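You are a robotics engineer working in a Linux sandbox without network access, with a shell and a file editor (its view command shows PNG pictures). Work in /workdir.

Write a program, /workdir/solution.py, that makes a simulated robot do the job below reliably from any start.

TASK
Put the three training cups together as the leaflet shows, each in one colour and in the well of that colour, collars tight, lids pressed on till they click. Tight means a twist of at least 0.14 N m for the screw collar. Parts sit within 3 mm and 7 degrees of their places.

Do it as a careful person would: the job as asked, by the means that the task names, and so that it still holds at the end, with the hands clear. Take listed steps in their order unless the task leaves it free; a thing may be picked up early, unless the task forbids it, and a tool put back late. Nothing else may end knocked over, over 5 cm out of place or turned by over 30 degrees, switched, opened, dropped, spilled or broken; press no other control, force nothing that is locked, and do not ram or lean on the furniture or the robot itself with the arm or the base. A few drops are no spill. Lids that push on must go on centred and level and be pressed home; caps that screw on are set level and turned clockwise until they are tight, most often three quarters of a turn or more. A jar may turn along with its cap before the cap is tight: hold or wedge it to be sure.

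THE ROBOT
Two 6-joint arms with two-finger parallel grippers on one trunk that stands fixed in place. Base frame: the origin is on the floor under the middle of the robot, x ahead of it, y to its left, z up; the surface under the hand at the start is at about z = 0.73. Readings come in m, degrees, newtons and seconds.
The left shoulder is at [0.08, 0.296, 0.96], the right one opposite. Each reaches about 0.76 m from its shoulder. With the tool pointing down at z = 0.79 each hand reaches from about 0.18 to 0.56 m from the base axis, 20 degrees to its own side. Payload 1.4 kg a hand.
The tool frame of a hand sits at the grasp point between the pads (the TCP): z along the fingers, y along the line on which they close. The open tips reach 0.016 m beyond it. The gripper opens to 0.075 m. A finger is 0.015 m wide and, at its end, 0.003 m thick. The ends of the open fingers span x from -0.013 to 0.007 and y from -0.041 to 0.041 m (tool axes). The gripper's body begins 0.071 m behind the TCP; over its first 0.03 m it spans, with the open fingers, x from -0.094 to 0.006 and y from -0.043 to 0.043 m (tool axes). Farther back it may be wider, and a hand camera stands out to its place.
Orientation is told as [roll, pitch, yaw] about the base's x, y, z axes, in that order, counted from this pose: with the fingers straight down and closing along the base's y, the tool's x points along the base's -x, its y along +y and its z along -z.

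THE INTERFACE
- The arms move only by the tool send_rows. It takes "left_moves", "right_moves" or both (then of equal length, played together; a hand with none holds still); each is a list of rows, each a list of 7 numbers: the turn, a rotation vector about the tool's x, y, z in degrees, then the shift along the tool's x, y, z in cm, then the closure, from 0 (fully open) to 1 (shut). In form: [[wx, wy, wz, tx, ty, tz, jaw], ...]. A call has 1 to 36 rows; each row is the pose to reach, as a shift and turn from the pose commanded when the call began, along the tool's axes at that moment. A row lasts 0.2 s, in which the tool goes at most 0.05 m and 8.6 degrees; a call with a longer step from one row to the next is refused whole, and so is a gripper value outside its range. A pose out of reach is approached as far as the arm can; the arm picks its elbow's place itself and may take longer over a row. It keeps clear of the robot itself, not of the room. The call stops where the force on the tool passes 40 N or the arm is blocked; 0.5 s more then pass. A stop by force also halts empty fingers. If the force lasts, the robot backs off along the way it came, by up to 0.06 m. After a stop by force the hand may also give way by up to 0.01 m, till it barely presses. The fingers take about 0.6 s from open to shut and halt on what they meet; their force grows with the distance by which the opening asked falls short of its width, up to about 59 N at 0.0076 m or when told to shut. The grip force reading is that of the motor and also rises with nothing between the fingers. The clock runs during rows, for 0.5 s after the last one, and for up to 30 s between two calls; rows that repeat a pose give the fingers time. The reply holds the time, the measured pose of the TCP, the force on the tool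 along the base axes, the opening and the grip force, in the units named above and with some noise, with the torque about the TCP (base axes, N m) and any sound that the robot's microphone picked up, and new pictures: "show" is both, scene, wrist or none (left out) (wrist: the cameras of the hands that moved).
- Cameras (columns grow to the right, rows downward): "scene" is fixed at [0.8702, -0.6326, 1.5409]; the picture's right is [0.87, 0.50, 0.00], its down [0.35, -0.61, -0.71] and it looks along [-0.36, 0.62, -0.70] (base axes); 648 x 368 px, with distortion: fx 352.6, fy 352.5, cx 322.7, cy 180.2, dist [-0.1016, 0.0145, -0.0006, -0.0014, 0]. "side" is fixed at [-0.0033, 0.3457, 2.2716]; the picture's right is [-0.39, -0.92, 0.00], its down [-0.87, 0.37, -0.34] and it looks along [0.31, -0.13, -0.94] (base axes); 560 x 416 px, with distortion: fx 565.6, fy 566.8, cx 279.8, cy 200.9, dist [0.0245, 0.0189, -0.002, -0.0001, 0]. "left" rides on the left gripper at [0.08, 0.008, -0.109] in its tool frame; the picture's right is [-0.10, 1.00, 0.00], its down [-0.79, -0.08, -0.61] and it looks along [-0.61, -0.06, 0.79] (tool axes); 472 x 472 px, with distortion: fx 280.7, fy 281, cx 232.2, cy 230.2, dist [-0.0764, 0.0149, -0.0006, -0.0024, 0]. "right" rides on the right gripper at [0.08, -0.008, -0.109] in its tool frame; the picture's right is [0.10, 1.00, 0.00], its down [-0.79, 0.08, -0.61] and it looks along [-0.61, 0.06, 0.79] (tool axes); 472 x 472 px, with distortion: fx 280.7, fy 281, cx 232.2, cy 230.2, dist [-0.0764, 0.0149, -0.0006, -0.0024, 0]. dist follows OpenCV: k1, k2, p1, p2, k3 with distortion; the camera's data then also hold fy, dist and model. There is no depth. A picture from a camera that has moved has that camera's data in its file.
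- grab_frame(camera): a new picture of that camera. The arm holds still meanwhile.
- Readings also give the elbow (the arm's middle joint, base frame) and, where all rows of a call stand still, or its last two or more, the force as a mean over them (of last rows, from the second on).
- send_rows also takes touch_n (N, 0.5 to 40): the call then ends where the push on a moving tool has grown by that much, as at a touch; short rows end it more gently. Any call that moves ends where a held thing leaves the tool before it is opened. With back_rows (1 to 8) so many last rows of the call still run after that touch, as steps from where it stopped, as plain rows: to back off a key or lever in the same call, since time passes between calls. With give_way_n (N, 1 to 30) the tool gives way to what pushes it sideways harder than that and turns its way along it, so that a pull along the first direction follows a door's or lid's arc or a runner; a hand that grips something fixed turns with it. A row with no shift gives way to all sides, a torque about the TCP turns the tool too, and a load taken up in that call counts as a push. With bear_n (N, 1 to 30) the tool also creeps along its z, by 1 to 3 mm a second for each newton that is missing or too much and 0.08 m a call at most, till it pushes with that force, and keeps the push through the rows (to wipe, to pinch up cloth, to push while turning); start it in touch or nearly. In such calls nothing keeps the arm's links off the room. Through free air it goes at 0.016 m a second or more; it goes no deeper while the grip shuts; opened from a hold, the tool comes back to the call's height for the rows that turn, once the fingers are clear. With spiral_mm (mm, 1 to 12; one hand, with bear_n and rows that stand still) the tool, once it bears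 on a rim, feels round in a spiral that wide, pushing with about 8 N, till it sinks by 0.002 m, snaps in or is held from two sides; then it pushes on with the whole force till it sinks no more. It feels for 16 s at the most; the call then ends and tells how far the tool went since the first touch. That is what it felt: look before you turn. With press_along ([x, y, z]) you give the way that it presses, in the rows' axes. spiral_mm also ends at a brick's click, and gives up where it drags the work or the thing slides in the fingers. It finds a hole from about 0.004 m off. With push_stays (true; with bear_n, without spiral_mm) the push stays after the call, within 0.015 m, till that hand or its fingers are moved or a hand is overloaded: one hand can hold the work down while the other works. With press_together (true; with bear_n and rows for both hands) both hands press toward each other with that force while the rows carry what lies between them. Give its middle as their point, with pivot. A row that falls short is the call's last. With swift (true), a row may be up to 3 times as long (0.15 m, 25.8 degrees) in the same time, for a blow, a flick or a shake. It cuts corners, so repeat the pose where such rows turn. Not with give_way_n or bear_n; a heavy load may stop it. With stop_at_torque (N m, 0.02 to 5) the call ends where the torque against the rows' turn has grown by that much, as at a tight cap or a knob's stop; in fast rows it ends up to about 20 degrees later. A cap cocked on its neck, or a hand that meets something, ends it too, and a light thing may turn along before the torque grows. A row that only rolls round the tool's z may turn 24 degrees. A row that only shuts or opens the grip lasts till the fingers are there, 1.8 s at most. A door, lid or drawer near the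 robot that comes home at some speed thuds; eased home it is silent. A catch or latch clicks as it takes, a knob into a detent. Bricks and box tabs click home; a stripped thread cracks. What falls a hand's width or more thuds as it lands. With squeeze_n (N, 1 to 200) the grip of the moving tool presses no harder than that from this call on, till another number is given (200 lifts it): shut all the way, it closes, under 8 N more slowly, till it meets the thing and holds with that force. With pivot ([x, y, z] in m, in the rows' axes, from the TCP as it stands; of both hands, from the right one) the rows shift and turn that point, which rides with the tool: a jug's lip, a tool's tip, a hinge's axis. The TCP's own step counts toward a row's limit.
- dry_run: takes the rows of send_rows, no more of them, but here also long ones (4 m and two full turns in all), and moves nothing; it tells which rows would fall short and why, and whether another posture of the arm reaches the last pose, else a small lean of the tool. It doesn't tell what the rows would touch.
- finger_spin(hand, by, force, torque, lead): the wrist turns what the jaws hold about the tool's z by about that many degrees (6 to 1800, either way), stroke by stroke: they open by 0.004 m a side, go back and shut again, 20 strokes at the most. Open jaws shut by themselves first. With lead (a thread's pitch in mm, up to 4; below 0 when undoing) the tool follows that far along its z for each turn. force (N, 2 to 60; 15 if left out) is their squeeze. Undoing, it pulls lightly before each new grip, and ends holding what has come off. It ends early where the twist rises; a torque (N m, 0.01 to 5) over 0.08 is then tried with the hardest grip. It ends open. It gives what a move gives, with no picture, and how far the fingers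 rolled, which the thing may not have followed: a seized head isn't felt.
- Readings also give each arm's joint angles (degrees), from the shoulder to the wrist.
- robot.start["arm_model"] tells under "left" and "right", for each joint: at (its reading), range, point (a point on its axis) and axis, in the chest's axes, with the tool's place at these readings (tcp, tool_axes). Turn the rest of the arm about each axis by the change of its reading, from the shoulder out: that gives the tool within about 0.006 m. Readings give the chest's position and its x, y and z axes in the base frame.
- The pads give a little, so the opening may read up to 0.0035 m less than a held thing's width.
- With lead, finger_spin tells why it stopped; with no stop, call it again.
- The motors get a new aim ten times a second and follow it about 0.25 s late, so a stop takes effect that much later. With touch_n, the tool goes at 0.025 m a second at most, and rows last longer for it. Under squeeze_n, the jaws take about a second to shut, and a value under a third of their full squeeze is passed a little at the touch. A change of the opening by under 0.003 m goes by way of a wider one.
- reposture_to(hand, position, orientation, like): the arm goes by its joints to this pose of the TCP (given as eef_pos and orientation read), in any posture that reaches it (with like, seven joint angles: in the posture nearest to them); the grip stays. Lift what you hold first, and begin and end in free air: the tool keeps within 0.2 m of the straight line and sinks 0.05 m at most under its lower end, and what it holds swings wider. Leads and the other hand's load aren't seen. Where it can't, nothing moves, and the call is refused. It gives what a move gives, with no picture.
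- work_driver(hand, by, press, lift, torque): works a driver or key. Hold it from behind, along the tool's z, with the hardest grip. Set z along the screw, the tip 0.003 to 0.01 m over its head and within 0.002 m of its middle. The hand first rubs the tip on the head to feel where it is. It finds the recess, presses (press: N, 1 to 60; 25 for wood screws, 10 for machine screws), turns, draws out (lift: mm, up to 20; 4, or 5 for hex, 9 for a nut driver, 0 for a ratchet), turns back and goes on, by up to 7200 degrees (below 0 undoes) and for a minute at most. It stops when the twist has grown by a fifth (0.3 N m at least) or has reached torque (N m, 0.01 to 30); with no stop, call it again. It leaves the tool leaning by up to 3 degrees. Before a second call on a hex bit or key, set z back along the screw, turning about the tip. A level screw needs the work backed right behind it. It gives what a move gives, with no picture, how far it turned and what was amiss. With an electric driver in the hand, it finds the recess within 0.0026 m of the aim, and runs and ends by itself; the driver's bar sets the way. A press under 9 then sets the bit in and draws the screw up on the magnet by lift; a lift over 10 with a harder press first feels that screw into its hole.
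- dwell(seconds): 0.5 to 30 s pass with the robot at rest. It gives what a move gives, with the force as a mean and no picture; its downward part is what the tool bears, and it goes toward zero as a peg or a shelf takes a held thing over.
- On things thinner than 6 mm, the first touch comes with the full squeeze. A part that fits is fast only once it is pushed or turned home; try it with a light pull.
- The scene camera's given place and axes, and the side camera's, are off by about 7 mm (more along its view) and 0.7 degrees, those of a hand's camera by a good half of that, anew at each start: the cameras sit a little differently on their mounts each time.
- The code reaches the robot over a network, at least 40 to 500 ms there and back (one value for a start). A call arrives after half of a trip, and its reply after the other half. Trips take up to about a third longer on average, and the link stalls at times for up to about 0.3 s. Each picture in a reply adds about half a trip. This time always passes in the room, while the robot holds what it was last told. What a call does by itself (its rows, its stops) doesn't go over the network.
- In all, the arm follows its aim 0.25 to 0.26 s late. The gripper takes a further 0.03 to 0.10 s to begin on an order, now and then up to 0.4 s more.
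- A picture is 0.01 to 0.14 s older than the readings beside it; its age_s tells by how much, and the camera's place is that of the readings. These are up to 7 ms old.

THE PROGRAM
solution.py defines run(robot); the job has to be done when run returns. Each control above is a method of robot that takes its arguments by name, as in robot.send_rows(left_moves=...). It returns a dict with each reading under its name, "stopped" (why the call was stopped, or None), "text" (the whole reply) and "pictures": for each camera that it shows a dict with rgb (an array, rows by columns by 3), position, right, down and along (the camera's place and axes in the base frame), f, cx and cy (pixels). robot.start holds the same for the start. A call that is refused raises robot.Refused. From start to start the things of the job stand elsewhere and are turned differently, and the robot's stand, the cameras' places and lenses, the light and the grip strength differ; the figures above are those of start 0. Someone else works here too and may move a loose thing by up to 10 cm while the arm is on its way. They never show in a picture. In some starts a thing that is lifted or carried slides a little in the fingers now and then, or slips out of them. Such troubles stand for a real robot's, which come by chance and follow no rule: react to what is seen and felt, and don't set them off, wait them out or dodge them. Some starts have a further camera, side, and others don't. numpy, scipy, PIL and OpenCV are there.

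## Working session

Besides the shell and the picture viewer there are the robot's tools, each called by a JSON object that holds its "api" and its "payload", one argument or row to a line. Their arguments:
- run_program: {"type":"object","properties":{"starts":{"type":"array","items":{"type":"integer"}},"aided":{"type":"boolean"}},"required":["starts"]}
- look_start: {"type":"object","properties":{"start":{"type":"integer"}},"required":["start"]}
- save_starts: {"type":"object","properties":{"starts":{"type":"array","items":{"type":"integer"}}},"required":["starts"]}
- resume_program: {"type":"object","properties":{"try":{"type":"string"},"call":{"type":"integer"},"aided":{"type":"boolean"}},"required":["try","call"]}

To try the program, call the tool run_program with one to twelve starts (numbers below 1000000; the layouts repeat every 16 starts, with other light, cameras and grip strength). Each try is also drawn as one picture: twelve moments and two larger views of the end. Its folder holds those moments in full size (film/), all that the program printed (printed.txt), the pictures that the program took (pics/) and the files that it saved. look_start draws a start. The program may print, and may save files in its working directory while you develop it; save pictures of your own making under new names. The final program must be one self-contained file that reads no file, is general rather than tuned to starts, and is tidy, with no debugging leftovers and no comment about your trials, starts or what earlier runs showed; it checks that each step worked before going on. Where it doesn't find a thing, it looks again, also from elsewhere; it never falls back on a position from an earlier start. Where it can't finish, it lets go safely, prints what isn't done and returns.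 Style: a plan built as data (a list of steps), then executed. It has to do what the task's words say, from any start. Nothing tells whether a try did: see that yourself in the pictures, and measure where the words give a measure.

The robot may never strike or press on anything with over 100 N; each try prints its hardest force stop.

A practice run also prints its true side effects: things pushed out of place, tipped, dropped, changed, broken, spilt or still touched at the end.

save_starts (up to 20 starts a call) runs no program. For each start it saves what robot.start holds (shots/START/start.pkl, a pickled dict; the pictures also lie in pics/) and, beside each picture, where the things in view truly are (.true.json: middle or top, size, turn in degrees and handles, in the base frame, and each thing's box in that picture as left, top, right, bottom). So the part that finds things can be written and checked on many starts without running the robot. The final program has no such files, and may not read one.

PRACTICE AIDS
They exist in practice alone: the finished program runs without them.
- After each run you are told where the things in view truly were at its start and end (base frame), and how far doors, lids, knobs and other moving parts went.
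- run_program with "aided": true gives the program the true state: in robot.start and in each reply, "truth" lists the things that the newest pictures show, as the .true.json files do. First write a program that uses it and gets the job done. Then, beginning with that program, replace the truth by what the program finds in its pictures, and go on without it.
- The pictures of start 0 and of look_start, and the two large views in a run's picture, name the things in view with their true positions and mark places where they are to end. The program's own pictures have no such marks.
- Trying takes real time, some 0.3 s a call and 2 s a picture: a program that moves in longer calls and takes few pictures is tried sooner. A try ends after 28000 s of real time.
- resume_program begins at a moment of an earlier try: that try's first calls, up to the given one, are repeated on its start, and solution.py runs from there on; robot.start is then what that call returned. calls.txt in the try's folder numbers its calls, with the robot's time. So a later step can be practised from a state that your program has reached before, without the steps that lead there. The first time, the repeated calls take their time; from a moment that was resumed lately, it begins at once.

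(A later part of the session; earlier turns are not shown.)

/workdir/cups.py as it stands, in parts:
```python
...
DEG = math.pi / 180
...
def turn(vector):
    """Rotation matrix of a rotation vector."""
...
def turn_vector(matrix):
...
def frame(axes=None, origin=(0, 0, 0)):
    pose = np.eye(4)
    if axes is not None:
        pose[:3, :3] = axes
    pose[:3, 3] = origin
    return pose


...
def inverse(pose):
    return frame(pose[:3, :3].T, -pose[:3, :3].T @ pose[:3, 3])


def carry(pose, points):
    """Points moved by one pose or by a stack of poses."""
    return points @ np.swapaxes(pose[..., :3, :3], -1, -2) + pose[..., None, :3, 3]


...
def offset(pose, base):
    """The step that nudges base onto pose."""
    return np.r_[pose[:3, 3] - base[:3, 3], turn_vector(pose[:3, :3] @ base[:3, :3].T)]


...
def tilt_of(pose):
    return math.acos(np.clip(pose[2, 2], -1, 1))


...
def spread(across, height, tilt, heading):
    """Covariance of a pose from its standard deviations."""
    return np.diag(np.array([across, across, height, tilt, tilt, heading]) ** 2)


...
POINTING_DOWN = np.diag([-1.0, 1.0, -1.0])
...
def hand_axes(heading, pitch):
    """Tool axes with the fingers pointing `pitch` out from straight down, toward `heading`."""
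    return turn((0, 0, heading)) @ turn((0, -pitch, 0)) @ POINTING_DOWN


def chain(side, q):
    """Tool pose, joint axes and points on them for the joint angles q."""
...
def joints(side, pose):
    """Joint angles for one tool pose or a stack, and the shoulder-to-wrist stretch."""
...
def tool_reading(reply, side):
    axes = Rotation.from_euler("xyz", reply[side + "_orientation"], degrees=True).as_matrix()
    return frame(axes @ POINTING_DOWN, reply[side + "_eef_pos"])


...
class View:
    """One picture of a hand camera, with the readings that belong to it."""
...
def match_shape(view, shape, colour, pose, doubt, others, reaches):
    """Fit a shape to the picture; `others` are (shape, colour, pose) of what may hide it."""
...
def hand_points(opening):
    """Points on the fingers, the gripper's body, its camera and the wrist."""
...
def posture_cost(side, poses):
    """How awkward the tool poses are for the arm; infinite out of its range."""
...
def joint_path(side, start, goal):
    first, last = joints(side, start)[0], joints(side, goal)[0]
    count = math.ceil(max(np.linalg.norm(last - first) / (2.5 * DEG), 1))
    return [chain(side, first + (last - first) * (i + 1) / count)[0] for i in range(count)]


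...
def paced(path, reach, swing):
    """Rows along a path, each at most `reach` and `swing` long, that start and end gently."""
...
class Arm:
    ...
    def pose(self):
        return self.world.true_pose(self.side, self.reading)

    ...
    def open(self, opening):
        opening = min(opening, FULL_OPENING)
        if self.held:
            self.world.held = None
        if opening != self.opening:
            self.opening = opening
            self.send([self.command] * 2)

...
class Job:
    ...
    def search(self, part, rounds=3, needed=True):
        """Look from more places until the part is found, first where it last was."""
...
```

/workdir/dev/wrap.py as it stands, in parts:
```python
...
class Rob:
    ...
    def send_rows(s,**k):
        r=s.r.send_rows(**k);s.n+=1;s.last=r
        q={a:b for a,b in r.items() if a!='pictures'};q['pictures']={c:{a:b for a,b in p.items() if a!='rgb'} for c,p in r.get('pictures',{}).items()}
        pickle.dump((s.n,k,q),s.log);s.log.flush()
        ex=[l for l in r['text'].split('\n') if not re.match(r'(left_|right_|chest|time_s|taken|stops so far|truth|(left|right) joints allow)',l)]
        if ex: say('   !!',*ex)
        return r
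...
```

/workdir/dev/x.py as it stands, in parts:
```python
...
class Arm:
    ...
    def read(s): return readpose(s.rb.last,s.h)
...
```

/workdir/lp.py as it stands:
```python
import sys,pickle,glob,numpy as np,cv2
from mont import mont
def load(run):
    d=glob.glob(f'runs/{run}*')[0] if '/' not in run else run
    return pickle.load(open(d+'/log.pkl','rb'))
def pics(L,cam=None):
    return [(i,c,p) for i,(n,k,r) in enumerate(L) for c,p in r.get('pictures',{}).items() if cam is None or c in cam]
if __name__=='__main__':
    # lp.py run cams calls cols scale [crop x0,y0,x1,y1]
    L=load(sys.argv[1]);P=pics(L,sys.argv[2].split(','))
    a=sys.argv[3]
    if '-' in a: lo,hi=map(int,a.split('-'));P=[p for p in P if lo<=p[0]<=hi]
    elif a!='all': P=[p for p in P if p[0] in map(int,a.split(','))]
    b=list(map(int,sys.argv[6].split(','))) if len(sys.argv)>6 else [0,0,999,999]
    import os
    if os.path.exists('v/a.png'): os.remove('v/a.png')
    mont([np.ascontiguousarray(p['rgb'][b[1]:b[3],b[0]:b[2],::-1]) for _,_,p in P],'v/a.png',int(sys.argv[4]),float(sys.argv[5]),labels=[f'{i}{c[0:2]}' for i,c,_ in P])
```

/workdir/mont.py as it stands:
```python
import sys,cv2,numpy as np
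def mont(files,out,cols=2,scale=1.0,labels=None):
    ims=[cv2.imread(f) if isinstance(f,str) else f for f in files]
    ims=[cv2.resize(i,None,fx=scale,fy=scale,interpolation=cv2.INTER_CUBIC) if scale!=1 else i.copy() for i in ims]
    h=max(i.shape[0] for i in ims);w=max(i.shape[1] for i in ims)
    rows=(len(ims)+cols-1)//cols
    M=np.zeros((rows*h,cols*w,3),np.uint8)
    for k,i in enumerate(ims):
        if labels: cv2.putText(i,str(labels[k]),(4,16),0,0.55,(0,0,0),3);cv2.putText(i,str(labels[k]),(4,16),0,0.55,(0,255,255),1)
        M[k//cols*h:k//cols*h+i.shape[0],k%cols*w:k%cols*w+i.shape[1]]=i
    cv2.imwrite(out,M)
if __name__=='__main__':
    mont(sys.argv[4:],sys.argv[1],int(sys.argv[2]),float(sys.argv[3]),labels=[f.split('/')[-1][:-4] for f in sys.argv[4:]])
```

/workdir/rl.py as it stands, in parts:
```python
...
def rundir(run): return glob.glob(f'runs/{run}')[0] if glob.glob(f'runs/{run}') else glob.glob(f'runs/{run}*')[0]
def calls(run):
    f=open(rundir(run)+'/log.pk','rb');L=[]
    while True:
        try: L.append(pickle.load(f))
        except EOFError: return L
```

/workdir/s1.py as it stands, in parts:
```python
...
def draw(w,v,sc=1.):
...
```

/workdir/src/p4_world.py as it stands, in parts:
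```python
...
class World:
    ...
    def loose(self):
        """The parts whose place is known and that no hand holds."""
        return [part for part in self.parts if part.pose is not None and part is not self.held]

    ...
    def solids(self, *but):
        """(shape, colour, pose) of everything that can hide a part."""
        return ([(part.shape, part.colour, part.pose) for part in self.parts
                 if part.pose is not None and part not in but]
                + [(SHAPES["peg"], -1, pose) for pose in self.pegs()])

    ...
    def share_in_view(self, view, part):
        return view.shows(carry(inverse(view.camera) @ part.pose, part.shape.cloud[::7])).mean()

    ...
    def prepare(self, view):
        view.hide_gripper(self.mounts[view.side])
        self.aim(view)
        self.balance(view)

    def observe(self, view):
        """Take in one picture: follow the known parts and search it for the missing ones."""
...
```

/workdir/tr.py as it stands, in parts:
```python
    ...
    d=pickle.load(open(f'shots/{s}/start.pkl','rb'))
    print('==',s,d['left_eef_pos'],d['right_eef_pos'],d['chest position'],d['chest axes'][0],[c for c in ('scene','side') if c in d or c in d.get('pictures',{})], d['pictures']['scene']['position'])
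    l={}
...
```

```bash
cd /workdir && cat rl.py; cat s1.py; ls runs/021_start9/pics | head -5; ls runs/021_start9/pics | wc -l
```

```text
import pickle,glob,numpy as np,sys
from cups import *
np.set_printoptions(precision=2,suppress=True,linewidth=200)
def rundir(run): return glob.glob(f'runs/{run}')[0] if glob.glob(f'runs/{run}') else glob.glob(f'runs/{run}*')[0]
def calls(run):
    f=open(rundir(run)+'/log.pk','rb');L=[]
    while True:
        try: L.append(pickle.load(f))
        except EOFError: return L
import sys,time,pickle,glob
from cups import *
from lp import load
from mont import mont
KIND={'training cup':'cup','handle ring':'ring','drinking spout':'spout','screw collar':'collar','cup lid':'lid','cup holder':'holder'}
MID={'cup':.049,'ring':-.0245,'spout':.019,'collar':.0125,'lid':.0175,'holder':.0135}
def mid(p): return p.pose[:3,3]+p.pose[:3,2]*MID[p.kind]
def draw(w,v,sc=1.):
    im=cv2.resize(v.rgb.astype(np.uint8)[...,::-1],None,fx=sc,fy=sc,interpolation=cv2.INTER_CUBIC)
    for p in w.parts:
        if p.pose is None: continue
        e=v.outline(p.shape,p.colour,p.pose,w.solids(p))
        if len(e.points)<5: continue
        U=v.project(carry(p.pose,e.points))
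        for u in U: cv2.circle(im,tuple(np.round(((u+.5)*sc-.5)*8).astype(int)),6,(255,0,0) if p.seen else (0,0,255),-1,cv2.LINE_AA,3)
        cv2.putText(im,p.kind[:3]+(' %.2f'%p.seen.quality if p.seen else ''),tuple((U.mean(0)*sc).astype(int)),0,.45,(0,0,0),1,cv2.LINE_AA)
    return im[:int(340*sc)]
def truths(L):
    T={}
    for n,k,r in L:
        for t in r.get('truth',[]):
            if t['name'] in KIND: T[KIND[t['name']],tuple(np.round(t['centre'],2))]=t
    return [(k[0],t) for k,t in T.items()]
def report(w,T):
    E=[];bad=[]
    for p in w.parts:
        if p.pose is None: bad.append('MISSING '+str(p));continue
        c=[t for k,t in T if k==p.kind]
        t=min(c,key=lambda t:np.linalg.norm(mid(p)-t['centre']));E.append((p,mid(p)-t['centre'],tilt_of(p.pose)/DEG-t['tilt']))
    P=np.array([mid(p) for p,_,_ in E]);Dl=np.array([e for _,e,_ in E]);ok=np.linalg.norm(Dl,axis=1)<.03
    A=np.zeros((len(P),2,3));A[:,0,0]=A[:,1,1]=1;A[:,0,2]=-P[:,1];A[:,1,2]=P[:,0]
    x=np.linalg.lstsq(A[ok].reshape(-1,3),Dl[ok,:2].ravel(),rcond=None)[0];Dl[:,:2]-=A@x
    for (p,_,t),d in zip(E,Dl):
        if np.linalg.norm(d)>.003 or abs(t)>5: bad.append(f'{p} {np.round(d*1000,1)} t{t:.0f} n{p.sightings}')
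    return 'rms',np.round(np.sqrt((Dl[ok]**2).mean(0))*1000,1),bad
if __name__=='__main__':
  for s in sys.argv[1].split(','):
    L=load('018_start'+s);T=truths(L[:16]);w=World();t0=time.time();ims=[]
    R=[(i,r,h) for i,(n,k,r) in enumerate(L[:16]) for h in SIDES if h in r.get('pictures',{})]
    for h in SIDES: w.mounts[h],q=find_mount(View(L[0][2],h))
    for i,r,h in R[2:]+R[:2]:
        v=View(r,h);w.observe(v)
        if len(sys.argv)>2: ims.append(draw(w,v))
    print(s,'%.1fs'%(time.time()-t0),*report(w,T))
    if ims: mont(ims[:12],'v/a.png',4,.9)
000_left.json
000_left.png
000_right.json
000_right.png
000_scene.json
138
```

```bash
cd /workdir && ls runs/021_start9/pics | tail -8; cat mont.py; cat > rv.py <<'EOF'
"""replay a look of a run: rv.py RUN call[,call] [scale] -> v/a.png"""
import os,json
from s1 import *
from rl import calls,rundir
from PIL import Image
_L={}
def reply(run,n):
    if run not in _L: _L[run]={m:r for m,k,r in calls(run)}
    r=_L[run][n]
    for c,p in r['pictures'].items():
        p['rgb']=np.array(Image.open(glob.glob(f'{rundir(run)}/pics/{n:03d}_{c}.png')[0]).convert('RGB'))
    return r
def world(run,n):
    f=sorted(glob.glob(f'{rundir(run)}/w/{n:04d}_*.pk'))[0];return pickle.load(open(f,'rb')),f.split('_')[-1][:-3]
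if __name__=='__main__':
    ims=[];sc=float(sys.argv[3]) if len(sys.argv)>3 else 2
    for n in map(int,sys.argv[2].split(',')):
        w,h=world(sys.argv[1],n);v=View(reply(sys.argv[1],n),h);w.observe(v);im=draw(w,v,sc)
        if len(sys.argv)>4: x0,y0,x1,y1=[int(int(a)*sc) for a in sys.argv[4].split(',')];im=im[y0:y1,x0:x1]
        ims.append(im)
    mont(ims,'v/a.png',min(len(ims),3),1)
EOF
export OMP_NUM_THREADS=1 OPENBLAS_NUM_THREADS=1; python3 rv.py 021_start9 193,195,197 3 150,130,330,340
```

```text
264_left.json
264_left.png
267_left.json
267_left.png
274_left.json
274_left.png
279_left.json
279_left.png
import sys,cv2,numpy as np
def mont(files,out,cols=2,scale=1.0,labels=None):
    ims=[cv2.imread(f) if isinstance(f,str) else f for f in files]
    ims=[cv2.resize(i,None,fx=scale,fy=scale,interpolation=cv2.INTER_CUBIC) if scale!=1 else i.copy() for i in ims]
    h=max(i.shape[0] for i in ims);w=max(i.shape[1] for i in ims)
    rows=(len(ims)+cols-1)//cols
    M=np.zeros((rows*h,cols*w,3),np.uint8)
    for k,i in enumerate(ims):
        if labels: cv2.putText(i,str(labels[k]),(4,16),0,0.55,(0,0,0),3);cv2.putText(i,str(labels[k]),(4,16),0,0.55,(0,255,255),1)
        M[k//cols*h:k//cols*h+i.shape[0],k%cols*w:k%cols*w+i.shape[1]]=i
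    cv2.imwrite(out,M)
if __name__=='__main__':
    mont(sys.argv[4:],sys.argv[1],int(sys.argv[2]),float(sys.argv[3]),labels=[f.split('/')[-1][:-4] for f in sys.argv[4:]])Traceback (most recent call last):
  File "/workdir/rv.py", line 18, in <module>
    w,h=world(sys.argv[1],n);v=View(reply(sys.argv[1],n),h);w.observe(v);im=draw(w,v,sc)
                                    ~~~~~^^^^^^^^^^^^^^^
  File "/workdir/rv.py", line 11, in reply
    p['rgb']=np.array(Image.open(glob.glob(f'{rundir(run)}/pics/{n:03d}_{c}.png')[0]).convert('RGB'))
                                 ~~~~~~~~~~~~~~~~~~~~~~~~~~~~~~~~~~~~~~~~~~~~~~~~^^^
IndexError: list index out of range
```

```bash
cd /workdir && head -12 runs/021_start9/calls.txt | cut -c1-150; ls runs/021_start9/pics/*.png | xargs -n1 basename | tr '\n' ' '; python3 - <<'EOF'
from rl import *
print([n for n,k,r in calls('021_start9') if r['pictures']])
EOF
```

```text
1 2.9 s send_rows
2 5.6 s send_rows
3 6.4 s send_rows
4 8.7 s send_rows
5 9.6 s send_rows
6 12.3 s send_rows
7 13.2 s send_rows
8 15.7 s send_rows
9 16.6 s send_rows
10 19.1 s send_rows
11 20.0 s send_rows
12 31.2 s send_rows
000_left.png 000_right.png 000_scene.png 000_side.png 004_left.png 006_left.png 009_left.png 011_left.png 014_left.png 018_right.png 021_right.png 024_right.png 026_right.png 029_right.png 031_right.png 035_left.png 043_left.png 046_left.png 048_left.png 055_left.png 059_left.png 064_left.png 067_left.png 069_left.png 072_left.png 078_left.png 082_left.png 090_left.png 093_left.png 095_left.png 101_left.png 105_left.png 113_left.png 116_left.png 118_left.png 124_left.png 127_left.png 132_left.png 135_left.png 137_left.png 145_left.png 147_left.png 154_left.png 158_left.png 162_left.png 164_left.png 167_left.png 169_left.png 177_left.png 179_left.png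 187_left.png 189_left.png 197_left.png 199_left.png 216_left.png 221_left.png 224_left.png 231_left.png 233_left.png 235_left.png 243_left.png 245_left.png 247_left.png 255_left.png 257_left.png 264_left.png 267_left.png 274_left.png 279_left.png [3, 5, 7, 9, 11, 14, 16, 18, 20, 22, 24, 27, 33, 35, 37, 42, 45, 49, 51, 53, 55, 60, 63, 70, 72, 74, 79, 82, 89, 91, 93, 98, 101, 105, 107, 109, 116, 118, 124, 127, 131, 133, 135, 137, 144, 146, 153, 155, 162, 164, 180, 184, 187, 193, 195, 197, 204, 206, 208, 215, 217, 224, 226, 233, 237]
```

```bash
cd /workdir && python3 - <<'EOF'
s=open('rv.py').read()
s=s.replace("""p['rgb']=np.array(Image.open(glob.glob(f'{rundir(run)}/pics/{n:03d}_{c}.png')[0]).convert('RGB'))""",
"""fs=sorted((f for f in glob.glob(f'{rundir(run)}/pics/*.png') if '/000_' not in f),key=lambda f:int(f.split('/')[-1].split('_')[0]))
        ns=[m for m,q in _L[run].items() if q['pictures']]
        p['rgb']=np.array(Image.open(fs[ns.index(n)-len(ns)]).convert('RGB'))""")
open('rv.py','w').write(s)
EOF
export OMP_NUM_THREADS=1 OPENBLAS_NUM_THREADS=1; python3 rv.py 021_start9 193,195,197 3 150,130,330,340
```

```text
(no output)
```

View /workdir/v/a.png

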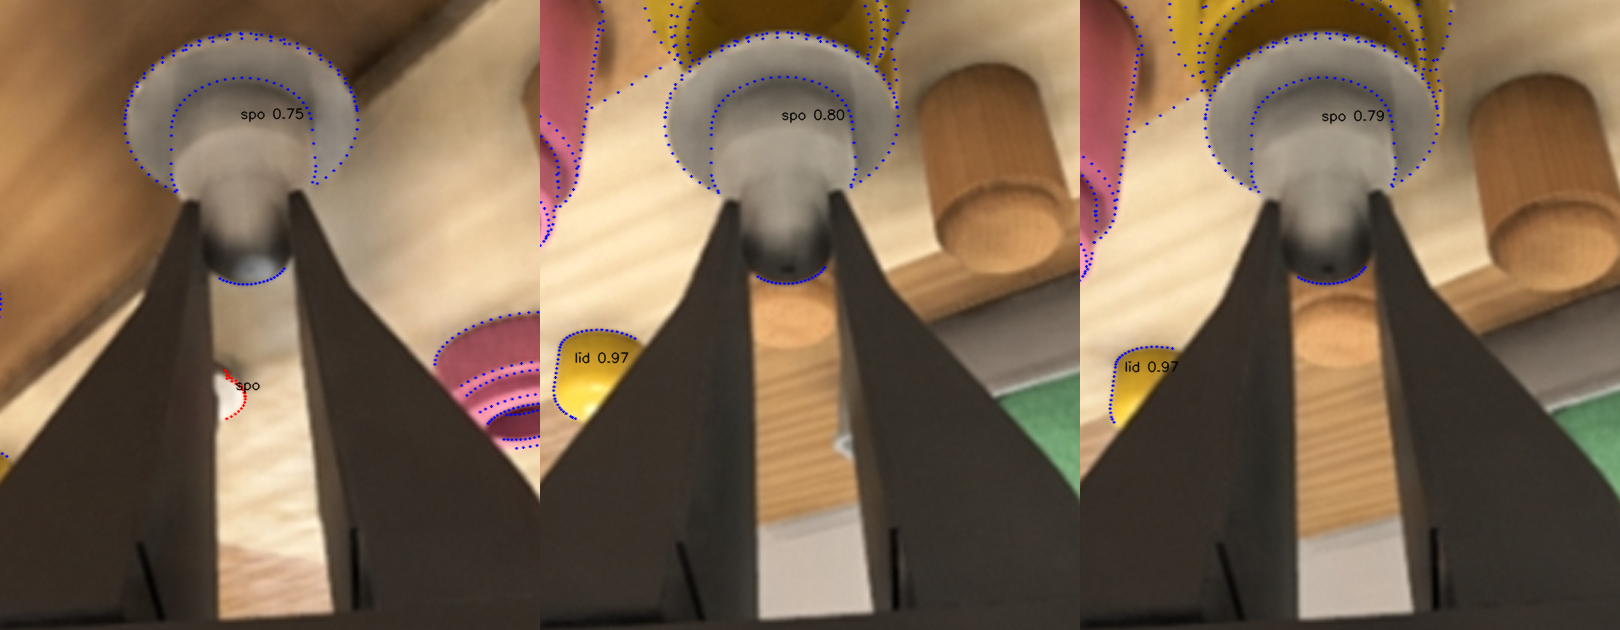

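```bash
cd /workdir && cat > c1.py <<'EOF'
from rv import *
import collections
out=collections.defaultdict(list)
for run in sys.argv[1].split(','):
  for f in sorted(glob.glob(rundir(run)+'/w/0*.pk')):
    n=int(f.split('/')[-1][:4])
    if n<=24 or (run.endswith('6') and n<=48): continue
    w,h=world(run,n);r=reply(run,n)
    if h not in r['pictures']: continue
    v=View(r,h)
    w.prepare(v)
    P=[p for p in w.loose() if p.kind not in('holder',) and not p.fitted and p.trust>.7 and np.linalg.norm(p.middle-v.camera[:3,3])<.33 and w.share_in_view(v,p)>.9]
    if not P: continue
    w.observe(v)
    for p in P:
        if not p.seen or p.seen.quality<.7 or (tilt_of(p.pose)>2*DEG): continue
        m=match_shape(v,p.shape,p.colour,p.pose,spread(.01,.01,.3*DEG,3*DEG),w.solids(p),(4,3,2,2))
        if not m: continue
        ray=p.middle-v.camera[:3,3];d=np.linalg.norm(ray)
        e=(m.pose[:3,3]-p.pose[:3,3])@ray/d
        out[p.kind].append((d,e,p.colour))
    r['pictures'][h].pop('rgb')
for k,a in out.items():
    a=np.array(a)
    for lo,hi in((0,.21),(.21,.27),(.27,.33)):
        b=a[(a[:,0]>lo)&(a[:,0]<=hi)]
        if len(b): print(k,lo,len(b),'bias%% %.2f sd %.2f'%(np.median(b[:,1]/b[:,0])*100,np.std(b[:,1]/b[:,0])*100),[ '%.1f'%(100*np.median(b[b[:,2]==c,1]/b[b[:,2]==c,0])) for c in set(b[:,2])])
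EOF
export OMP_NUM_THREADS=1 OPENBLAS_NUM_THREADS=1; (time python3 c1.py 021_start0,021_start3 > o1.txt 2>&1 &  python3 c1.py 021_start6,021_start9 > o2.txt 2>&1; wait); cat o1.txt; echo; cat o2.txt
```

```text
cup 0 3 bias% -0.01 sd 0.21 ['0.3', '-0.0', '-0.2']
ring 0 3 bias% -0.02 sd 0.12 ['-0.1', '0.1']
ring 0.21 3 bias% 0.07 sd 0.06 ['0.1', '0.1']
ring 0.27 5 bias% -0.18 sd 0.22 ['0.0', '-0.3', '-0.3']
lid 0.27 21 bias% -0.43 sd 1.03 ['-1.2', '0.5']
spout 0.21 3 bias% 0.16 sd 0.14 ['0.2']
spout 0.27 6 bias% 0.05 sd 0.41 ['0.1']
collar 0.21 8 bias% 0.95 sd 0.09 ['0.9']

spout 0 2 bias% -0.80 sd 0.56 ['-0.8']
spout 0.21 9 bias% -0.09 sd 0.11 ['-0.1']
spout 0.27 18 bias% -0.11 sd 0.25 ['-0.1']
cup 0 4 bias% -0.04 sd 0.14 ['-0.4', '-0.0', '0.0']
cup 0.21 3 bias% -0.15 sd 0.09 ['-0.1']
ring 0 2 bias% -0.08 sd 0.06 ['-0.1', '-0.0']
ring 0.21 4 bias% 0.31 sd 0.48 ['0.8', '-0.2']
ring 0.27 3 bias% -0.16 sd 0.05 ['-0.2']
collar 0.27 5 bias% -0.07 sd 1.26 ['-0.1']
lid 0.21 2 bias% -0.04 sd 0.04 ['0.0', '-0.1']
lid 0.27 1 bias% -0.30 sd 0.00 ['-0.3']
real	0m31.892s
user	0m25.228s
sys	0m0.794s
```

```bash
cd /workdir && cat > dev/e22.py <<'EOF'
import sys,pickle,time
sys.path.insert(0,'/workdir')
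from cups import *
np.set_printoptions(precision=2,suppress=True,linewidth=200)
def rows_of(cmd,poses):
    return [[*(turn_vector(s[:3,:3])/DEG).tolist(),*(100*s[:3,3]).tolist(),0.] for s in inverse(cmd)@np.array(poses)]
def main(robot):
    F=open('out.txt','w')
    def say(*a): print(*a,file=F,flush=True)
    side='right';cmd=tool_reading(robot.start,side)
    goal=frame(hand_axes(70*DEG,20*DEG),(.28,.25,.80))
    path=joint_path(side,cmd,goal);path=path[::max(1,len(path)//20)]+[goal]
    r=robot.dry_run(right_moves=rows_of(cmd,path));say(r['text'][:1500],list(r))
    # reposture
    for k in range(3):
        tgt=frame(hand_axes(10*k*DEG,20*DEG),(.35,-.3,.95))
        e=Rotation.from_matrix(tgt[:3,:3]@POINTING_DOWN).as_euler('xyz',degrees=True)
        t0=time.time()
        r=robot.reposture_to(hand=side,position=tgt[:3,3].tolist(),orientation=e.tolist());say('rep',offset(tool_reading(r,side),tgt)*1000,r['time_s'],time.time()-t0,r['text'].split('chest position')[0][-400:])
        r=robot.reposture_to(hand=side,position=tgt[:3,3].tolist(),orientation=e.tolist(),like=r['right_joint angles']);say('rep2',offset(tool_reading(r,side),tgt)*1000,r['time_s'])
        far=frame(hand_axes(10*k*DEG+30*DEG,20*DEG),(.45,-.0,.95))
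        r=robot.send_rows(right_moves=rows_of(tgt,paced([tgt,far],.03,7*DEG)));say('far',offset(tool_reading(r,side),far)*1000,r['time_s'])
    cmd=far
    # probe self collision
    rng=np.random.default_rng(0);out=[];t0=time.time()
    while len(out)<500 and time.time()-t0<200:
        p=frame(hand_axes(rng.uniform(-60,150)*DEG,rng.uniform(-10,85)*DEG)@turn((0,0,rng.uniform(-110,110)*DEG)),(rng.uniform(.22,.42),rng.uniform(-.5,.4),rng.uniform(.745,.95)))
        if not np.isfinite(posture_cost(side,p)): continue
        path=joint_path(side,cmd,p);path=path[5::6]+[p]
        if len(path)>36: continue
        rows=rows_of(cmd,path)
        try: r=robot.dry_run(right_moves=rows);out.append((path,r['text']))
        except robot.Refused as e: say('ref',e)
    pickle.dump(out,open('probe.pk','wb'));say(len(out),time.time()-t0)
EOF
cat > solution.py <<'EOF'
import sys
sys.path.insert(0,'/workdir/dev')
import e22
def run(robot): e22.main(robot)
EOF
```

```text
(no output)
```

{"api": "run_program", "payload": {
  "starts": [3]
}}

```text
start 3: the program ran to its end; ended at 210 s after 468 calls; force stops 0; side effects: none; picture: runs/022_start3/film.png
truly, at the start (base frame, m): training cup middle [0.319, 0.412, 0.756], turned -86.0 degrees; handle ring middle [0.6, -0.1, 0.771], turned -90.0 degrees; drinking spout middle [0.371, -0.313, 0.749], turned 56.0 degrees; training cup middle [0.336, 0.209, 0.756], turned 97.0 degrees; handle ring middle [0.612, 0.164, 0.77], turned -105.0 degrees; drinking spout middle [0.375, -0.105, 0.751], turned -171.0 degrees; training cup middle [0.58, 0.329, 0.79], turned 133.0 degrees; handle ring middle [0.6, -0.01, 0.771], turned -90.0 degrees; drinking spout middle [0.344, -0.227, 0.749], turned -63.0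 degrees; screw collar middle [0.52, -0.206, 0.753], turned 57.0 degrees; cup lid middle [0.637, -0.4, 0.758], turned -147.0 degrees; screw collar middle [0.551, -0.382, 0.753], turned 91.0 degrees; cup lid middle [0.523, -0.476, 0.747], turned 43.0 degrees; screw collar middle [0.695, -0.195, 0.749], turned -173.0 degrees; cup lid middle [0.631, -0.305, 0.758], turned -142.0 degrees; cup holder middle [0.455, -0.01, 0.754], turned -90.0 degrees
truly, at the end (base frame, m): training cup middle [0.319, 0.412, 0.756], turned -86.0 degrees; handle ring middle [0.6, -0.1, 0.771], turned -90.0 degrees; drinking spout middle [0.371, -0.313, 0.749], turned 56.0 degrees; training cup middle [0.336, 0.209, 0.756], turned 97.0 degrees; handle ring middle [0.612, 0.164, 0.77], turned -105.0 degrees; drinking spout middle [0.375, -0.105, 0.751], turned -171.0 degrees; training cup middle [0.58, 0.329, 0.79], turned 133.0 degrees; handle ring middle [0.6, -0.01, 0.771], turned -90.0 degrees; drinking spout middle [0.344, -0.227, 0.749], turned -63.0 degrees; screw collar middle [0.52, -0.206, 0.753], turned 57.0 degrees; cup lid middle [0.637, -0.4, 0.758], turned -147.0 degrees; screw collar middle [0.551, -0.382, 0.753], turned 91.0 degrees; cup lid middle [0.523, -0.476, 0.747], turned 43.0 degrees; screw collar middle [0.695, -0.195, 0.749], turned -173.0 degrees; cup lid middle [0.631, -0.305, 0.758], turned -142.0 degrees; cup holder middle [0.455, -0.01, 0.754], turned -90.0 degrees
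```

```bash
cd /workdir && cut -c1-900 runs/022_start3/out.txt | head -60
```

```text
right hand would fall short: row 18, 19, 20, 21, 22 (row 18: the arm would meet the other arm; short by 0.045 m and 3.0 degrees; no clear posture reaches the last pose from here; it does with the tool turned by [14.0, -5.0, 0.0] degrees about the base axes) ['stopped', 'text', 'right hand would fall short', 'pictures']
rep [ 1.4  -1.3   0.5  -3.28  3.49 -2.93] 1.8 1.3321809768676758 int angles: [15.1, 11.8, 0.0, 94.9, 73.3, 89.9, 15.0]
left_elbow: [0.1319, 0.2844, 1.2179]
right_eef_pos: [0.3514, -0.3013, 0.9505]
right_orientation: [-0.2, -19.8, -0.1]
right_contact_force: [0.9, -0.4, 1.4]
right_wrist_torque: [-0.06, 0.02, 0.02]
right_gripper_width: 0.0748
right_grip_force: 0.1
right_joint angles: [-0.1, -4.1, 0.0, 115.1, 49.2, 90.2, 0.0]
right_elbow: [0.0599, -0.2992, 1.2243]

rep2 [ 1.3  -1.    0.5  -3.28  3.49 -2.93] 2.9
far [  0.6   -1.7    3.9    4.87  -5.27 -15.11] 6.6
rep [ 1.1   0.1  -0.8  -6.06  6.03 -3.52] 8.4 1.9508402347564697 nt angles: [15.1, 11.9, 0.0, 94.9, 73.3, 89.9, 15.0]
left_elbow: [0.1319, 0.2844, 1.2179]
right_eef_pos: [0.3511, -0.2999, 0.9492]
right_orientation: [-0.3, -19.6, 9.9]
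right_contact_force: [3.1, -0.1, 0.4]
right_wrist_torque: [-0.03, 0.04, -0.04]
right_gripper_width: 0.0748
right_grip_force: 0.1
right_joint angles: [-0.3, -3.9, 0.0, 115.2, 49.3, 86.9, -9.6]
right_elbow: [0.0624, -0.2955, 1.2224]

rep2 [ 0.9  -0.4  -1.   -6.05  6.03 -5.26] 9.6
far [  0.    -2.5    2.9    3.34  -4.03 -10.47] 13.3
rep [ 0.7  -0.3  -0.6  -5.12  9.28 -2.33] 15.1 1.8994312286376953 int angles: [15.2, 11.9, 0.0, 94.9, 73.3, 89.9, 15.0]
left_elbow: [0.1319, 0.2844, 1.2179]
right_eef_pos: [0.3507, -0.3003, 0.9494]
right_orientation: [-0.1, -19.4, 19.9]
right_contact_force: [2.4, 1.0, 0.8]
right_wrist_torque: [0.02, 0.01, -0.04]
right_gripper_width: 0.0748
right_grip_force: 0.0
right_joint angles: [-1.0, -3.4, 0.0, 114.5, 50.6, 83.3, -19.8]
right_elbow: [0.0654, -0.3006, 1.225]

rep2 [ 0.6  -0.5  -0.7  -5.11  9.29 -4.08] 16.2
far [ -0.2   -2.1    3.2    2.93  -4.64 -12.82] 20.0
458 200.1330966949463
```

```bash
cd /workdir && python3 - <<'EOF'
import pickle,re,collections
from cups import *
np.set_printoptions(precision=3,suppress=True,linewidth=200)
D=pickle.load(open('runs/022_start3/probe.pk','rb'))
c=collections.Counter()
for path,t in D:
    m=re.search(r'\(row (\d+): ([^;]*)',t);c[m.group(2) if m else t[:60]]+=1
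print(c)
k=0
for path,t in D:
    m=re.search(r'\(row (\d+): ([^;]*); short by (\S+)',t)
    if m and 'body' in m.group(2):
        p=path[int(m.group(1))-1];q=joints('right',p)[0];_,_,pts=chain('right',q)
        H=carry(p,hand_points(.075));lo=H[H[:,2]<.90];
        k+=1
        if k<45: print(m.group(3),p[:3,3],np.round(q/DEG),'el',pts[2],'j4',pts[3],'j5',pts[4],'minx',H[H[:,0].argmin()])
EOF
```

```text
Counter({'every row is in reach': 365, 'the arm would meet the other arm': 70, "the arm would meet the robot's body": 19, 'joint 6 at its end (1 is at the shoulder)': 4})
0.04 [ 0.276 -0.102  0.755] [ 45.  18. 147. -11. 102.  30.] el [ 0.132 -0.228  1.211] j4 [ 0.218 -0.142  0.99 ] j5 [ 0.24  -0.119  0.923] minx [ 0.139 -0.116  0.82 ]
0.009 [ 0.249 -0.236  0.819] [-19.  48. 119.  74.  60.  85.] el [ 0.265 -0.37   1.136] j4 [ 0.373 -0.407  0.91 ] j5 [ 0.312 -0.386  0.874] minx [ 0.2   -0.344  0.854]
0.023 [0.225 0.092 0.829] [ 53.  26. 136. -25.  38. -97.] el [ 0.141 -0.192  1.198] j4 [ 0.22  -0.087  0.982] j5 [ 0.25  -0.047  0.927] minx [0.153 0.002 0.872]
0.014 [0.26  0.039 0.928] [ 48.  11. 160. -75.  72.  43.] el [ 0.108 -0.247  1.219] j4 [ 0.173 -0.176  0.986] j5 [ 0.222 -0.122  0.977] minx [ 0.137 -0.043  0.892]
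0.015 [0.306 0.032 0.891] [ 67.  17. 150. -59. 135.  35.] el [ 0.097 -0.211  1.213] j4 [ 0.142 -0.105  0.988] j5 [ 0.169 -0.04   0.966] minx [ 0.124 -0.03   0.949]
0.007 [ 0.243 -0.131  0.82 ] [ 55.  12. 132.  35.  97. -51.] el [ 0.103 -0.239  1.218] j4 [ 0.213 -0.081  1.055] j5 [ 0.213 -0.08   0.981] minx [ 0.163 -0.048  0.908]
0.036 [ 0.286 -0.267  0.765] [ 33.  16. 168. -36. 124.  -9.] el [ 0.137 -0.249  1.214] j4 [ 0.172 -0.226  0.965] j5 [ 0.204 -0.205  0.902] minx [ 0.139 -0.279  0.798]
0.026 [0.271 0.023 0.769] [ 74.  35. 138. -31. 118. -65.] el [ 0.108 -0.136  1.177] j4 [ 0.133 -0.05   0.941] j5 [ 0.145 -0.007  0.882] minx [ 0.099 -0.     0.894]
0.015 [ 0.305 -0.433  0.799] [-51.  17. 142.   4.  47.  -9.] el [ 0.122 -0.378  1.212] j4 [ 0.21  -0.488  1.003] j5 [ 0.223 -0.505  0.932] minx [ 0.158 -0.42   0.835]
0.005 [0.249 0.013 0.81 ] [ 66.  29. 109.  42.  90. -99.] el [ 0.121 -0.166  1.191] j4 [0.207 0.025 1.051] j5 [0.207 0.025 0.977] minx [ 0.147 -0.005  0.876]
0.009 [ 0.29  -0.212  0.816] [ 54.  28. 135.  27. 150.  19.] el [ 0.143 -0.183  1.193] j4 [ 0.219 -0.077  0.977] j5 [ 0.212 -0.087  0.904] minx [ 0.142 -0.199  0.847]
0.026 [ 0.239 -0.144  0.854] [ 74.  13. 138.  31. 139.  -6.] el [ 0.082 -0.222  1.217] j4 [ 0.129 -0.059  1.03 ] j5 [ 0.128 -0.062  0.956] minx [ 0.079 -0.066  0.956]
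0.007 [ 0.325 -0.304  0.741] [-37.  53. 155. -64.  24.  15.] el [ 0.245 -0.44   1.117] j4 [ 0.196 -0.402  0.873] j5 [ 0.231 -0.429  0.813] minx [ 0.175 -0.306  0.762]
0.023 [ 0.265 -0.346  0.836] [-51.  38. 126.  59.  28. -47.] el [ 0.175 -0.442  1.168] j4 [ 0.254 -0.54   0.95 ] j5 [ 0.223 -0.501  0.895] minx [ 0.126 -0.402  0.858]
0.038 [ 0.253 -0.043  0.772] [ 53.  19. 137.   0.  96.  25.] el [ 0.125 -0.214  1.209] j4 [ 0.219 -0.092  1.009] j5 [ 0.237 -0.069  0.941] minx [ 0.131 -0.093  0.847]
0.006 [0.264 0.03  0.754] [ 71.  35. 128. -15. 119.  -5.] el [ 0.116 -0.14   1.177] j4 [ 0.158 -0.017  0.961] j5 [0.171 0.02  0.899] minx [0.123 0.015 0.902]
0.034 [ 0.25  -0.097  0.758] [  54.   22.  136.   22.   87. -102.] el [ 0.13  -0.204  1.205] j4 [ 0.218 -0.085  1.   ] j5 [ 0.218 -0.085  0.926] minx [ 0.149 -0.101  0.828]
0.018 [ 0.261 -0.203  0.753] [ 55.  31. 143.   8. 130.  -8.] el [ 0.148 -0.173  1.187] j4 [ 0.198 -0.1    0.951] j5 [ 0.197 -0.102  0.877] minx [ 0.142 -0.231  0.843]
0.023 [ 0.225 -0.044  0.772] [ 65.  25. 127.  18.  96. -32.] el [ 0.116 -0.182  1.2  ] j4 [ 0.188 -0.03   1.012] j5 [ 0.193 -0.019  0.939] minx [0.153 0.007 0.81 ]
```

```bash
cd /workdir && python3 - <<'EOF'
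import pickle,re,collections
from rl import *
np.set_printoptions(precision=3,suppress=True,linewidth=200)
D=pickle.load(open('runs/022_start3/probe.pk','rb'))
P=[];Y=[]
for path,t in D:
    m=re.search(r'fall short: row ([\d, ]+) \(row (\d+): ([^;]*); short by (\S+)',t)
    if not m: P+=path[-2:];Y+=[0]*len(path[-2:])
    elif 'body' in m.group(3):
        i=int(m.group(2))-1;P.append(path[i]);Y.append(float(m.group(4)))
        if i>0: P.append(path[i-1]);Y.append(0)
P=np.array(P);Y=np.array(Y);H=carry(P,hand_points(.075))
best=[]
for xe in np.arange(.12,.2,.005):
  for zt in np.arange(.85,.95,.005):
    d=np.hypot(np.maximum(H[...,0]-xe,0),np.maximum(H[...,2]-zt,0)).min(1)
    for th in (.001,.01,.02,.03):
        best.append((((d<th)!=(Y>0)).sum(),((d>=th)&(Y>0)).sum(),round(xe,3),round(zt,3),th))
print(sorted(best)[:6])
d=np.hypot(np.maximum(H[...,0]-.15,0),np.maximum(H[...,2]-.89,0));i=d.argmin(1);d=d.min(1)
for k in np.argsort(d):
    if d[k]<.035 and Y[k]==0 or Y[k]>0: print('%.3f'%d[k],Y[k],hand_points(.075)[i[k]],H[k,i[k]])
for n,k,r in calls('021_start3'):
    if n in (63,65,67):
        p=tool_reading(r,'right');h=carry(p,hand_points(.075));print(p[:3,3],h[h[:,0].argmin()],hand_points(.075)[h[:,0].argmin()],chain('right',joints('right',p)[0])[2][2:5].ravel(),r['right_joint angles'])
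EOF
```

```text
[(np.int64(12), np.int64(9), np.float64(0.155), np.float64(0.85), 0.001), (np.int64(12), np.int64(9), np.float64(0.155), np.float64(0.855), 0.001), (np.int64(13), np.int64(11), np.float64(0.15), np.float64(0.85), 0.001), (np.int64(14), np.int64(6), np.float64(0.165), np.float64(0.855), 0.001), (np.int64(14), np.int64(7), np.float64(0.165), np.float64(0.85), 0.001), (np.int64(14), np.int64(8), np.float64(0.16), np.float64(0.85), 0.001)]
0.000 0.04 [ 0.091 -0.02  -0.12 ] [ 0.148 -0.155  0.818]
0.000 0.0 [ 0.069  0.02  -0.109] [ 0.127 -0.184  0.885]
0.000 0.006 [-0.031  0.032 -0.17 ] [0.141 0.023 0.88 ]
0.000 0.018 [ 0.08  0.02 -0.12] [ 0.147 -0.221  0.842]
0.000 0.034 [-0.094  0.045 -0.084] [ 0.15  -0.102  0.845]
0.000 0.0 [ 0.091 -0.007 -0.098] [ 0.145 -0.005  0.889]
0.000 0.0 [ 0.091 -0.007 -0.098] [ 0.145 -0.005  0.889]
0.000 0.0 [ 0.091 -0.007 -0.12 ] [ 0.149 -0.48   0.882]
0.000 0.023 [ 0.069 -0.02  -0.12 ] [ 0.145 -0.413  0.858]
0.000 0.0 [ 0.069 -0.02  -0.098] [ 0.149 -0.406  0.888]
0.000 0.038 [ 0.091 -0.02  -0.12 ] [ 0.149 -0.128  0.843]
0.000 0.0 [ 0.091  0.02  -0.12 ] [ 0.144 -0.455  0.87 ]
0.000 0.0 [ 0.069 -0.02  -0.12 ] [ 0.111 -0.522  0.874]
0.000 0.0 [ 0.069 -0.02  -0.12 ] [ 0.098 -0.516  0.868]
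0.000 0.036 [ 0.091 -0.007 -0.12 ] [ 0.147 -0.3    0.813]
0.000 0.026 [-0.054  0.045 -0.101] [ 0.147 -0.066  0.879]
0.000 0.014 [ 0.091  0.007 -0.12 ] [ 0.145 -0.048  0.882]
0.000 0.0 [ 0.091 -0.02  -0.109] [0.145 0.071 0.882]
0.000 0.0 [ 0.091 -0.02  -0.12 ] [0.139 0.074 0.887]
0.000 0.026 [-0.094  0.023 -0.101] [0.142 0.048 0.817]
0.000 0.0 [-0.057  0.032 -0.17 ] [0.146 0.016 0.874]
0.000 0.0 [ 0.069  0.02  -0.109] [ 0.127 -0.184  0.885]
0.000 0.0 [ 0.069  0.02  -0.109] [ 0.145 -0.129  0.89 ]
0.000 0.009 [ 0.091 -0.007 -0.12 ] [ 0.149 -0.211  0.87 ]
0.000 0.0 [-0.074 -0.045 -0.066] [ 0.148 -0.496  0.889]
0.000 0.005 [-0.094  0.045 -0.066] [ 0.147 -0.005  0.876]
0.001 0.0 [ 0.091 -0.02  -0.12 ] [ 0.149 -0.097  0.891]
0.002 0.0 [ 0.091 -0.02  -0.12 ] [ 0.152 -0.372  0.882]
0.002 0.0 [ 0.091  0.02  -0.12 ] [ 0.152 -0.456  0.874]
0.002 0.0 [-0.031  0.032 -0.17 ] [0.152 0.031 0.886]
0.003 0.023 [-0.062  0.059 -0.044] [0.153 0.007 0.81 ]
0.003 0.023 [-0.094  0.045 -0.066] [0.153 0.002 0.872]
0.004 0.0 [-0.094 -0.045 -0.066] [ 0.141 -0.514  0.894]
0.005 0.0 [ 0.091  0.02  -0.098] [ 0.155 -0.137  0.892]
0.006 0.0 [-0.094  0.045 -0.066] [ 0.156 -0.205  0.887]
0.006 0.0 [ 0.091  0.02  -0.098] [0.156 0.066 0.891]
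0.007 0.0 [ 0.091 -0.02  -0.12 ] [0.157 0.065 0.877]
0.007 0.0 [ 0.091 -0.02  -0.12 ] [ 0.157 -0.375  0.881]
0.007 0.0 [ 0.091 -0.02  -0.098] [ 0.156 -0.405  0.894]
0.008 0.015 [ 0.091 -0.02  -0.12 ] [ 0.158 -0.42   0.835]
0.008 0.0 [ 0.091  0.02  -0.12 ] [ 0.158 -0.459  0.891]
0.010 0.0 [-0.012  0.013 -0.2  ] [ 0.16  -0.122  0.874]
0.010 0.0 [ 0.091  0.02  -0.098] [ 0.107 -0.358  0.9  ]
0.010 0.0 [-0.094  0.045 -0.066] [0.16  0.012 0.884]
0.010 0.0 [ 0.091 -0.02  -0.12 ] [ 0.16  -0.092  0.873]
0.010 0.0 [ 0.091 -0.02  -0.12 ] [ 0.16  -0.092  0.873]
0.010 0.0 [ 0.091  0.02  -0.098] [ 0.155 -0.19   0.899]
0.010 0.0 [ 0.091  0.02  -0.098] [ 0.155 -0.19   0.899]
0.011 0.0 [ 0.091  0.02  -0.12 ] [ 0.161 -0.03   0.887]
0.011 0.0 [-0.012 -0.013 -0.2  ] [ 0.161 -0.507  0.87 ]
0.011 0.0 [ 0.006  0.059 -0.044] [ 0.161 -0.001  0.893]
0.011 0.0 [-0.048  0.059 -0.044] [ 0.156 -0.031  0.9  ]
0.011 0.0 [-0.048  0.059 -0.044] [ 0.156 -0.031  0.9  ]
0.011 0.0 [ 0.091 -0.02  -0.098] [ 0.14  -0.487  0.901]
0.012 0.015 [ 0.091  0.02  -0.12 ] [0.162 0.034 0.843]
0.012 0.0 [ 0.006  0.045 -0.101] [ 0.157 -0.086  0.9  ]
0.012 0.0 [ 0.091 -0.02  -0.12 ] [ 0.161 -0.094  0.896]
0.013 0.0 [-0.062  0.059 -0.044] [0.163 0.079 0.875]
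0.014 0.0 [ 0.091  0.02  -0.12 ] [ 0.164 -0.076  0.865]
0.014 0.0 [ 0.091 -0.02  -0.12 ] [0.164 0.062 0.88 ]
0.014 0.0 [-0.094  0.045 -0.066] [0.164 0.001 0.893]
0.014 0.0 [-0.041  0.053 -0.029] [ 0.162 -0.032  0.898]
0.015 0.007 [-0.062  0.059 -0.044] [ 0.165 -0.086  0.853]
0.015 0.0 [ 0.091 -0.02  -0.098] [ 0.137 -0.443  0.905]
0.016 0.0 [ 0.091 -0.02  -0.109] [ 0.166 -0.297  0.891]
0.016 0.0 [ 0.091 -0.02  -0.098] [0.107 0.069 0.906]
0.016 0.0 [ 0.091 -0.02  -0.12 ] [ 0.166 -0.423  0.863]
0.016 0.0 [ 0.091  0.02  -0.12 ] [ 0.166 -0.189  0.823]
0.016 0.0 [ 0.091  0.02  -0.12 ] [ 0.166 -0.189  0.823]
0.017 0.0 [ 0.091 -0.02  -0.098] [0.12  0.068 0.907]
0.018 0.0 [ 0.006  0.059 -0.044] [ 0.168 -0.309  0.852]
0.018 0.0 [ 0.006  0.059 -0.044] [ 0.168 -0.309  0.852]
0.018 0.0 [ 0.091  0.02  -0.12 ] [ 0.168 -0.164  0.862]
0.019 0.0 [-0.012  0.013 -0.2  ] [ 0.169 -0.114  0.876]
0.019 0.0 [ 0.006  0.059 -0.044] [0.168 0.006 0.897]
0.019 0.0 [ 0.091  0.02  -0.109] [0.161 0.06  0.906]
0.020 0.0 [ 0.091  0.02  -0.12 ] [ 0.17  -0.1    0.835]
0.020 0.0 [-0.054  0.045 -0.101] [0.168 0.111 0.899]
0.021 0.0 [-0.041  0.053 -0.029] [ 0.171 -0.121  0.89 ]
0.021 0.0 [-0.041 -0.053 -0.029] [ 0.164 -0.379  0.905]
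0.022 0.0 [ 0.006 -0.059 -0.044] [ 0.172 -0.152  0.853]
0.023 0.0 [ 0.091 -0.02  -0.098] [0.16  0.15  0.911]
0.023 0.0 [ 0.091  0.02  -0.12 ] [ 0.173 -0.192  0.85 ]
0.024 0.0 [ 0.091 -0.02  -0.109] [ 0.173 -0.297  0.894]
0.024 0.0 [ 0.091  0.02  -0.12 ] [ 0.174 -0.253  0.803]
0.024 0.0 [ 0.091  0.02  -0.098] [ 0.174 -0.02   0.854]
0.025 0.007 [ 0.091  0.02  -0.12 ] [ 0.175 -0.306  0.762]
0.025 0.0 [ 0.006  0.053 -0.029] [ 0.167 -0.122  0.908]
0.025 0.0 [ 0.006  0.053 -0.029] [ 0.167 -0.122  0.908]
0.025 0.0 [ 0.091 -0.02  -0.098] [0.156 0.149 0.914]
0.025 0.0 [ 0.091  0.02  -0.098] [ 0.164 -0.323  0.911]
0.025 0.0 [-0.094  0.045 -0.066] [0.175 0.022 0.883]
0.025 0.0 [ 0.091  0.02  -0.098] [ 0.157 -0.42   0.914]
0.026 0.0 [ 0.006  0.059 -0.044] [ 0.176 -0.07   0.877]
0.026 0.0 [ 0.006  0.059 -0.044] [ 0.176 -0.07   0.877]
0.026 0.0 [ 0.091  0.02  -0.12 ] [ 0.176 -0.092  0.83 ]
0.026 0.0 [ 0.006 -0.059 -0.044] [ 0.176 -0.151  0.855]
0.026 0.0 [ 0.091  0.02  -0.098] [ 0.176 -0.121  0.868]
0.027 0.0 [ 0.091  0.02  -0.098] [ 0.136 -0.357  0.917]
0.027 0.0 [ 0.091  0.02  -0.12 ] [ 0.177 -0.198  0.873]
0.027 0.0 [-0.012  0.013 -0.2  ] [ 0.177 -0.102  0.842]
0.028 0.0 [ 0.091  0.02  -0.098] [ 0.144 -0.216  0.918]
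0.028 0.0 [-0.031  0.032 -0.2  ] [ 0.178 -0.386  0.873]
0.028 0.0 [ 0.006  0.059 -0.044] [ 0.178 -0.163  0.897]
0.028 0.0 [-0.094  0.045 -0.066] [ 0.178 -0.06   0.842]
0.029 0.0 [-0.031 -0.032 -0.2  ] [ 0.164 -0.465  0.915]
0.029 0.0 [ 0.091 -0.02  -0.098] [ 0.171 -0.493  0.909]
0.029 0.0 [ 0.091 -0.02  -0.12 ] [ 0.179 -0.298  0.83 ]
0.029 0.0 [ 0.091 -0.02  -0.098] [ 0.159 -0.445  0.918]
0.030 0.0 [-0.076  0.013 -0.2  ] [0.18 0.02 0.88]
0.030 0.0 [ 0.091  0.02  -0.098] [ 0.18  -0.402  0.866]
0.030 0.0 [ 0.091  0.02  -0.098] [ 0.18  -0.402  0.866]
0.030 0.0 [ 0.006  0.059 -0.044] [ 0.18  -0.132  0.879]
0.030 0.0 [ 0.091  0.02  -0.12 ] [0.18  0.041 0.84 ]
0.030 0.0 [-0.062  0.059 -0.044] [0.18  0.031 0.826]
0.031 0.0 [ 0.006  0.059 -0.044] [ 0.181 -0.148  0.885]
0.032 0.0 [ 0.091 -0.02  -0.12 ] [0.182 0.021 0.8  ]
0.032 0.0 [ 0.006  0.045 -0.008] [ 0.181 -0.334  0.896]
0.032 0.0 [ 0.091  0.02  -0.12 ] [0.182 0.004 0.879]
0.032 0.0 [ 0.091  0.02  -0.12 ] [0.182 0.004 0.879]
0.032 0.0 [-0.012  0.013 -0.2  ] [ 0.182 -0.097  0.844]
0.032 0.0 [ 0.006 -0.059 -0.044] [ 0.163 -0.498  0.919]
0.033 0.0 [-0.028  0.046 -0.014] [0.18  0.065 0.903]
0.033 0.0 [ 0.091  0.02  -0.12 ] [0.183 0.045 0.824]
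0.033 0.0 [-0.031 -0.032 -0.2  ] [ 0.171 -0.467  0.916]
0.034 0.0 [ 0.091 -0.02  -0.098] [ 0.155 -0.058  0.923]
0.034 0.0 [ 0.006  0.059 -0.044] [ 0.184 -0.143  0.889]
0.035 0.0 [ 0.091 -0.02  -0.12 ] [0.185 0.021 0.802]
0.035 0.0 [ 0.091  0.02  -0.12 ] [ 0.185 -0.133  0.854]
0.035 0.0 [ 0.091  0.007 -0.098] [ 0.181 -0.161  0.906]
0.035 0.0 [ 0.091  0.02  -0.098] [ 0.15  -0.2    0.925]
0.035 0.0 [ 0.006 -0.059 -0.044] [ 0.185 -0.103  0.886]
0.050 0.009 [-0.094 -0.045 -0.066] [ 0.2   -0.344  0.854]
[0.292 0.204 0.822] [0.148 0.195 0.871] [ 0.091  0.02  -0.12 ] [ 0.143 -0.068  1.096  0.227  0.166  1.054  0.236  0.19   0.984] [70.2, 58.9, 0.0, 54.5, 46.3, 118.4, 54.3]
[0.287 0.212 0.834] [0.142 0.204 0.879] [ 0.091  0.02  -0.12 ] [ 0.139 -0.068  1.099  0.219  0.168  1.063  0.228  0.194  0.994] [71.2, 58.3, 0.0, 53.6, 46.8, 119.3, 56.1]
[0.291 0.208 0.833] [0.146 0.201 0.879] [ 0.091  0.02  -0.12 ] [ 0.141 -0.068  1.097  0.224  0.168  1.063  0.232  0.193  0.994] [70.7, 58.9, 0.0, 52.4, 48.1, 119.5, 55.6]
```

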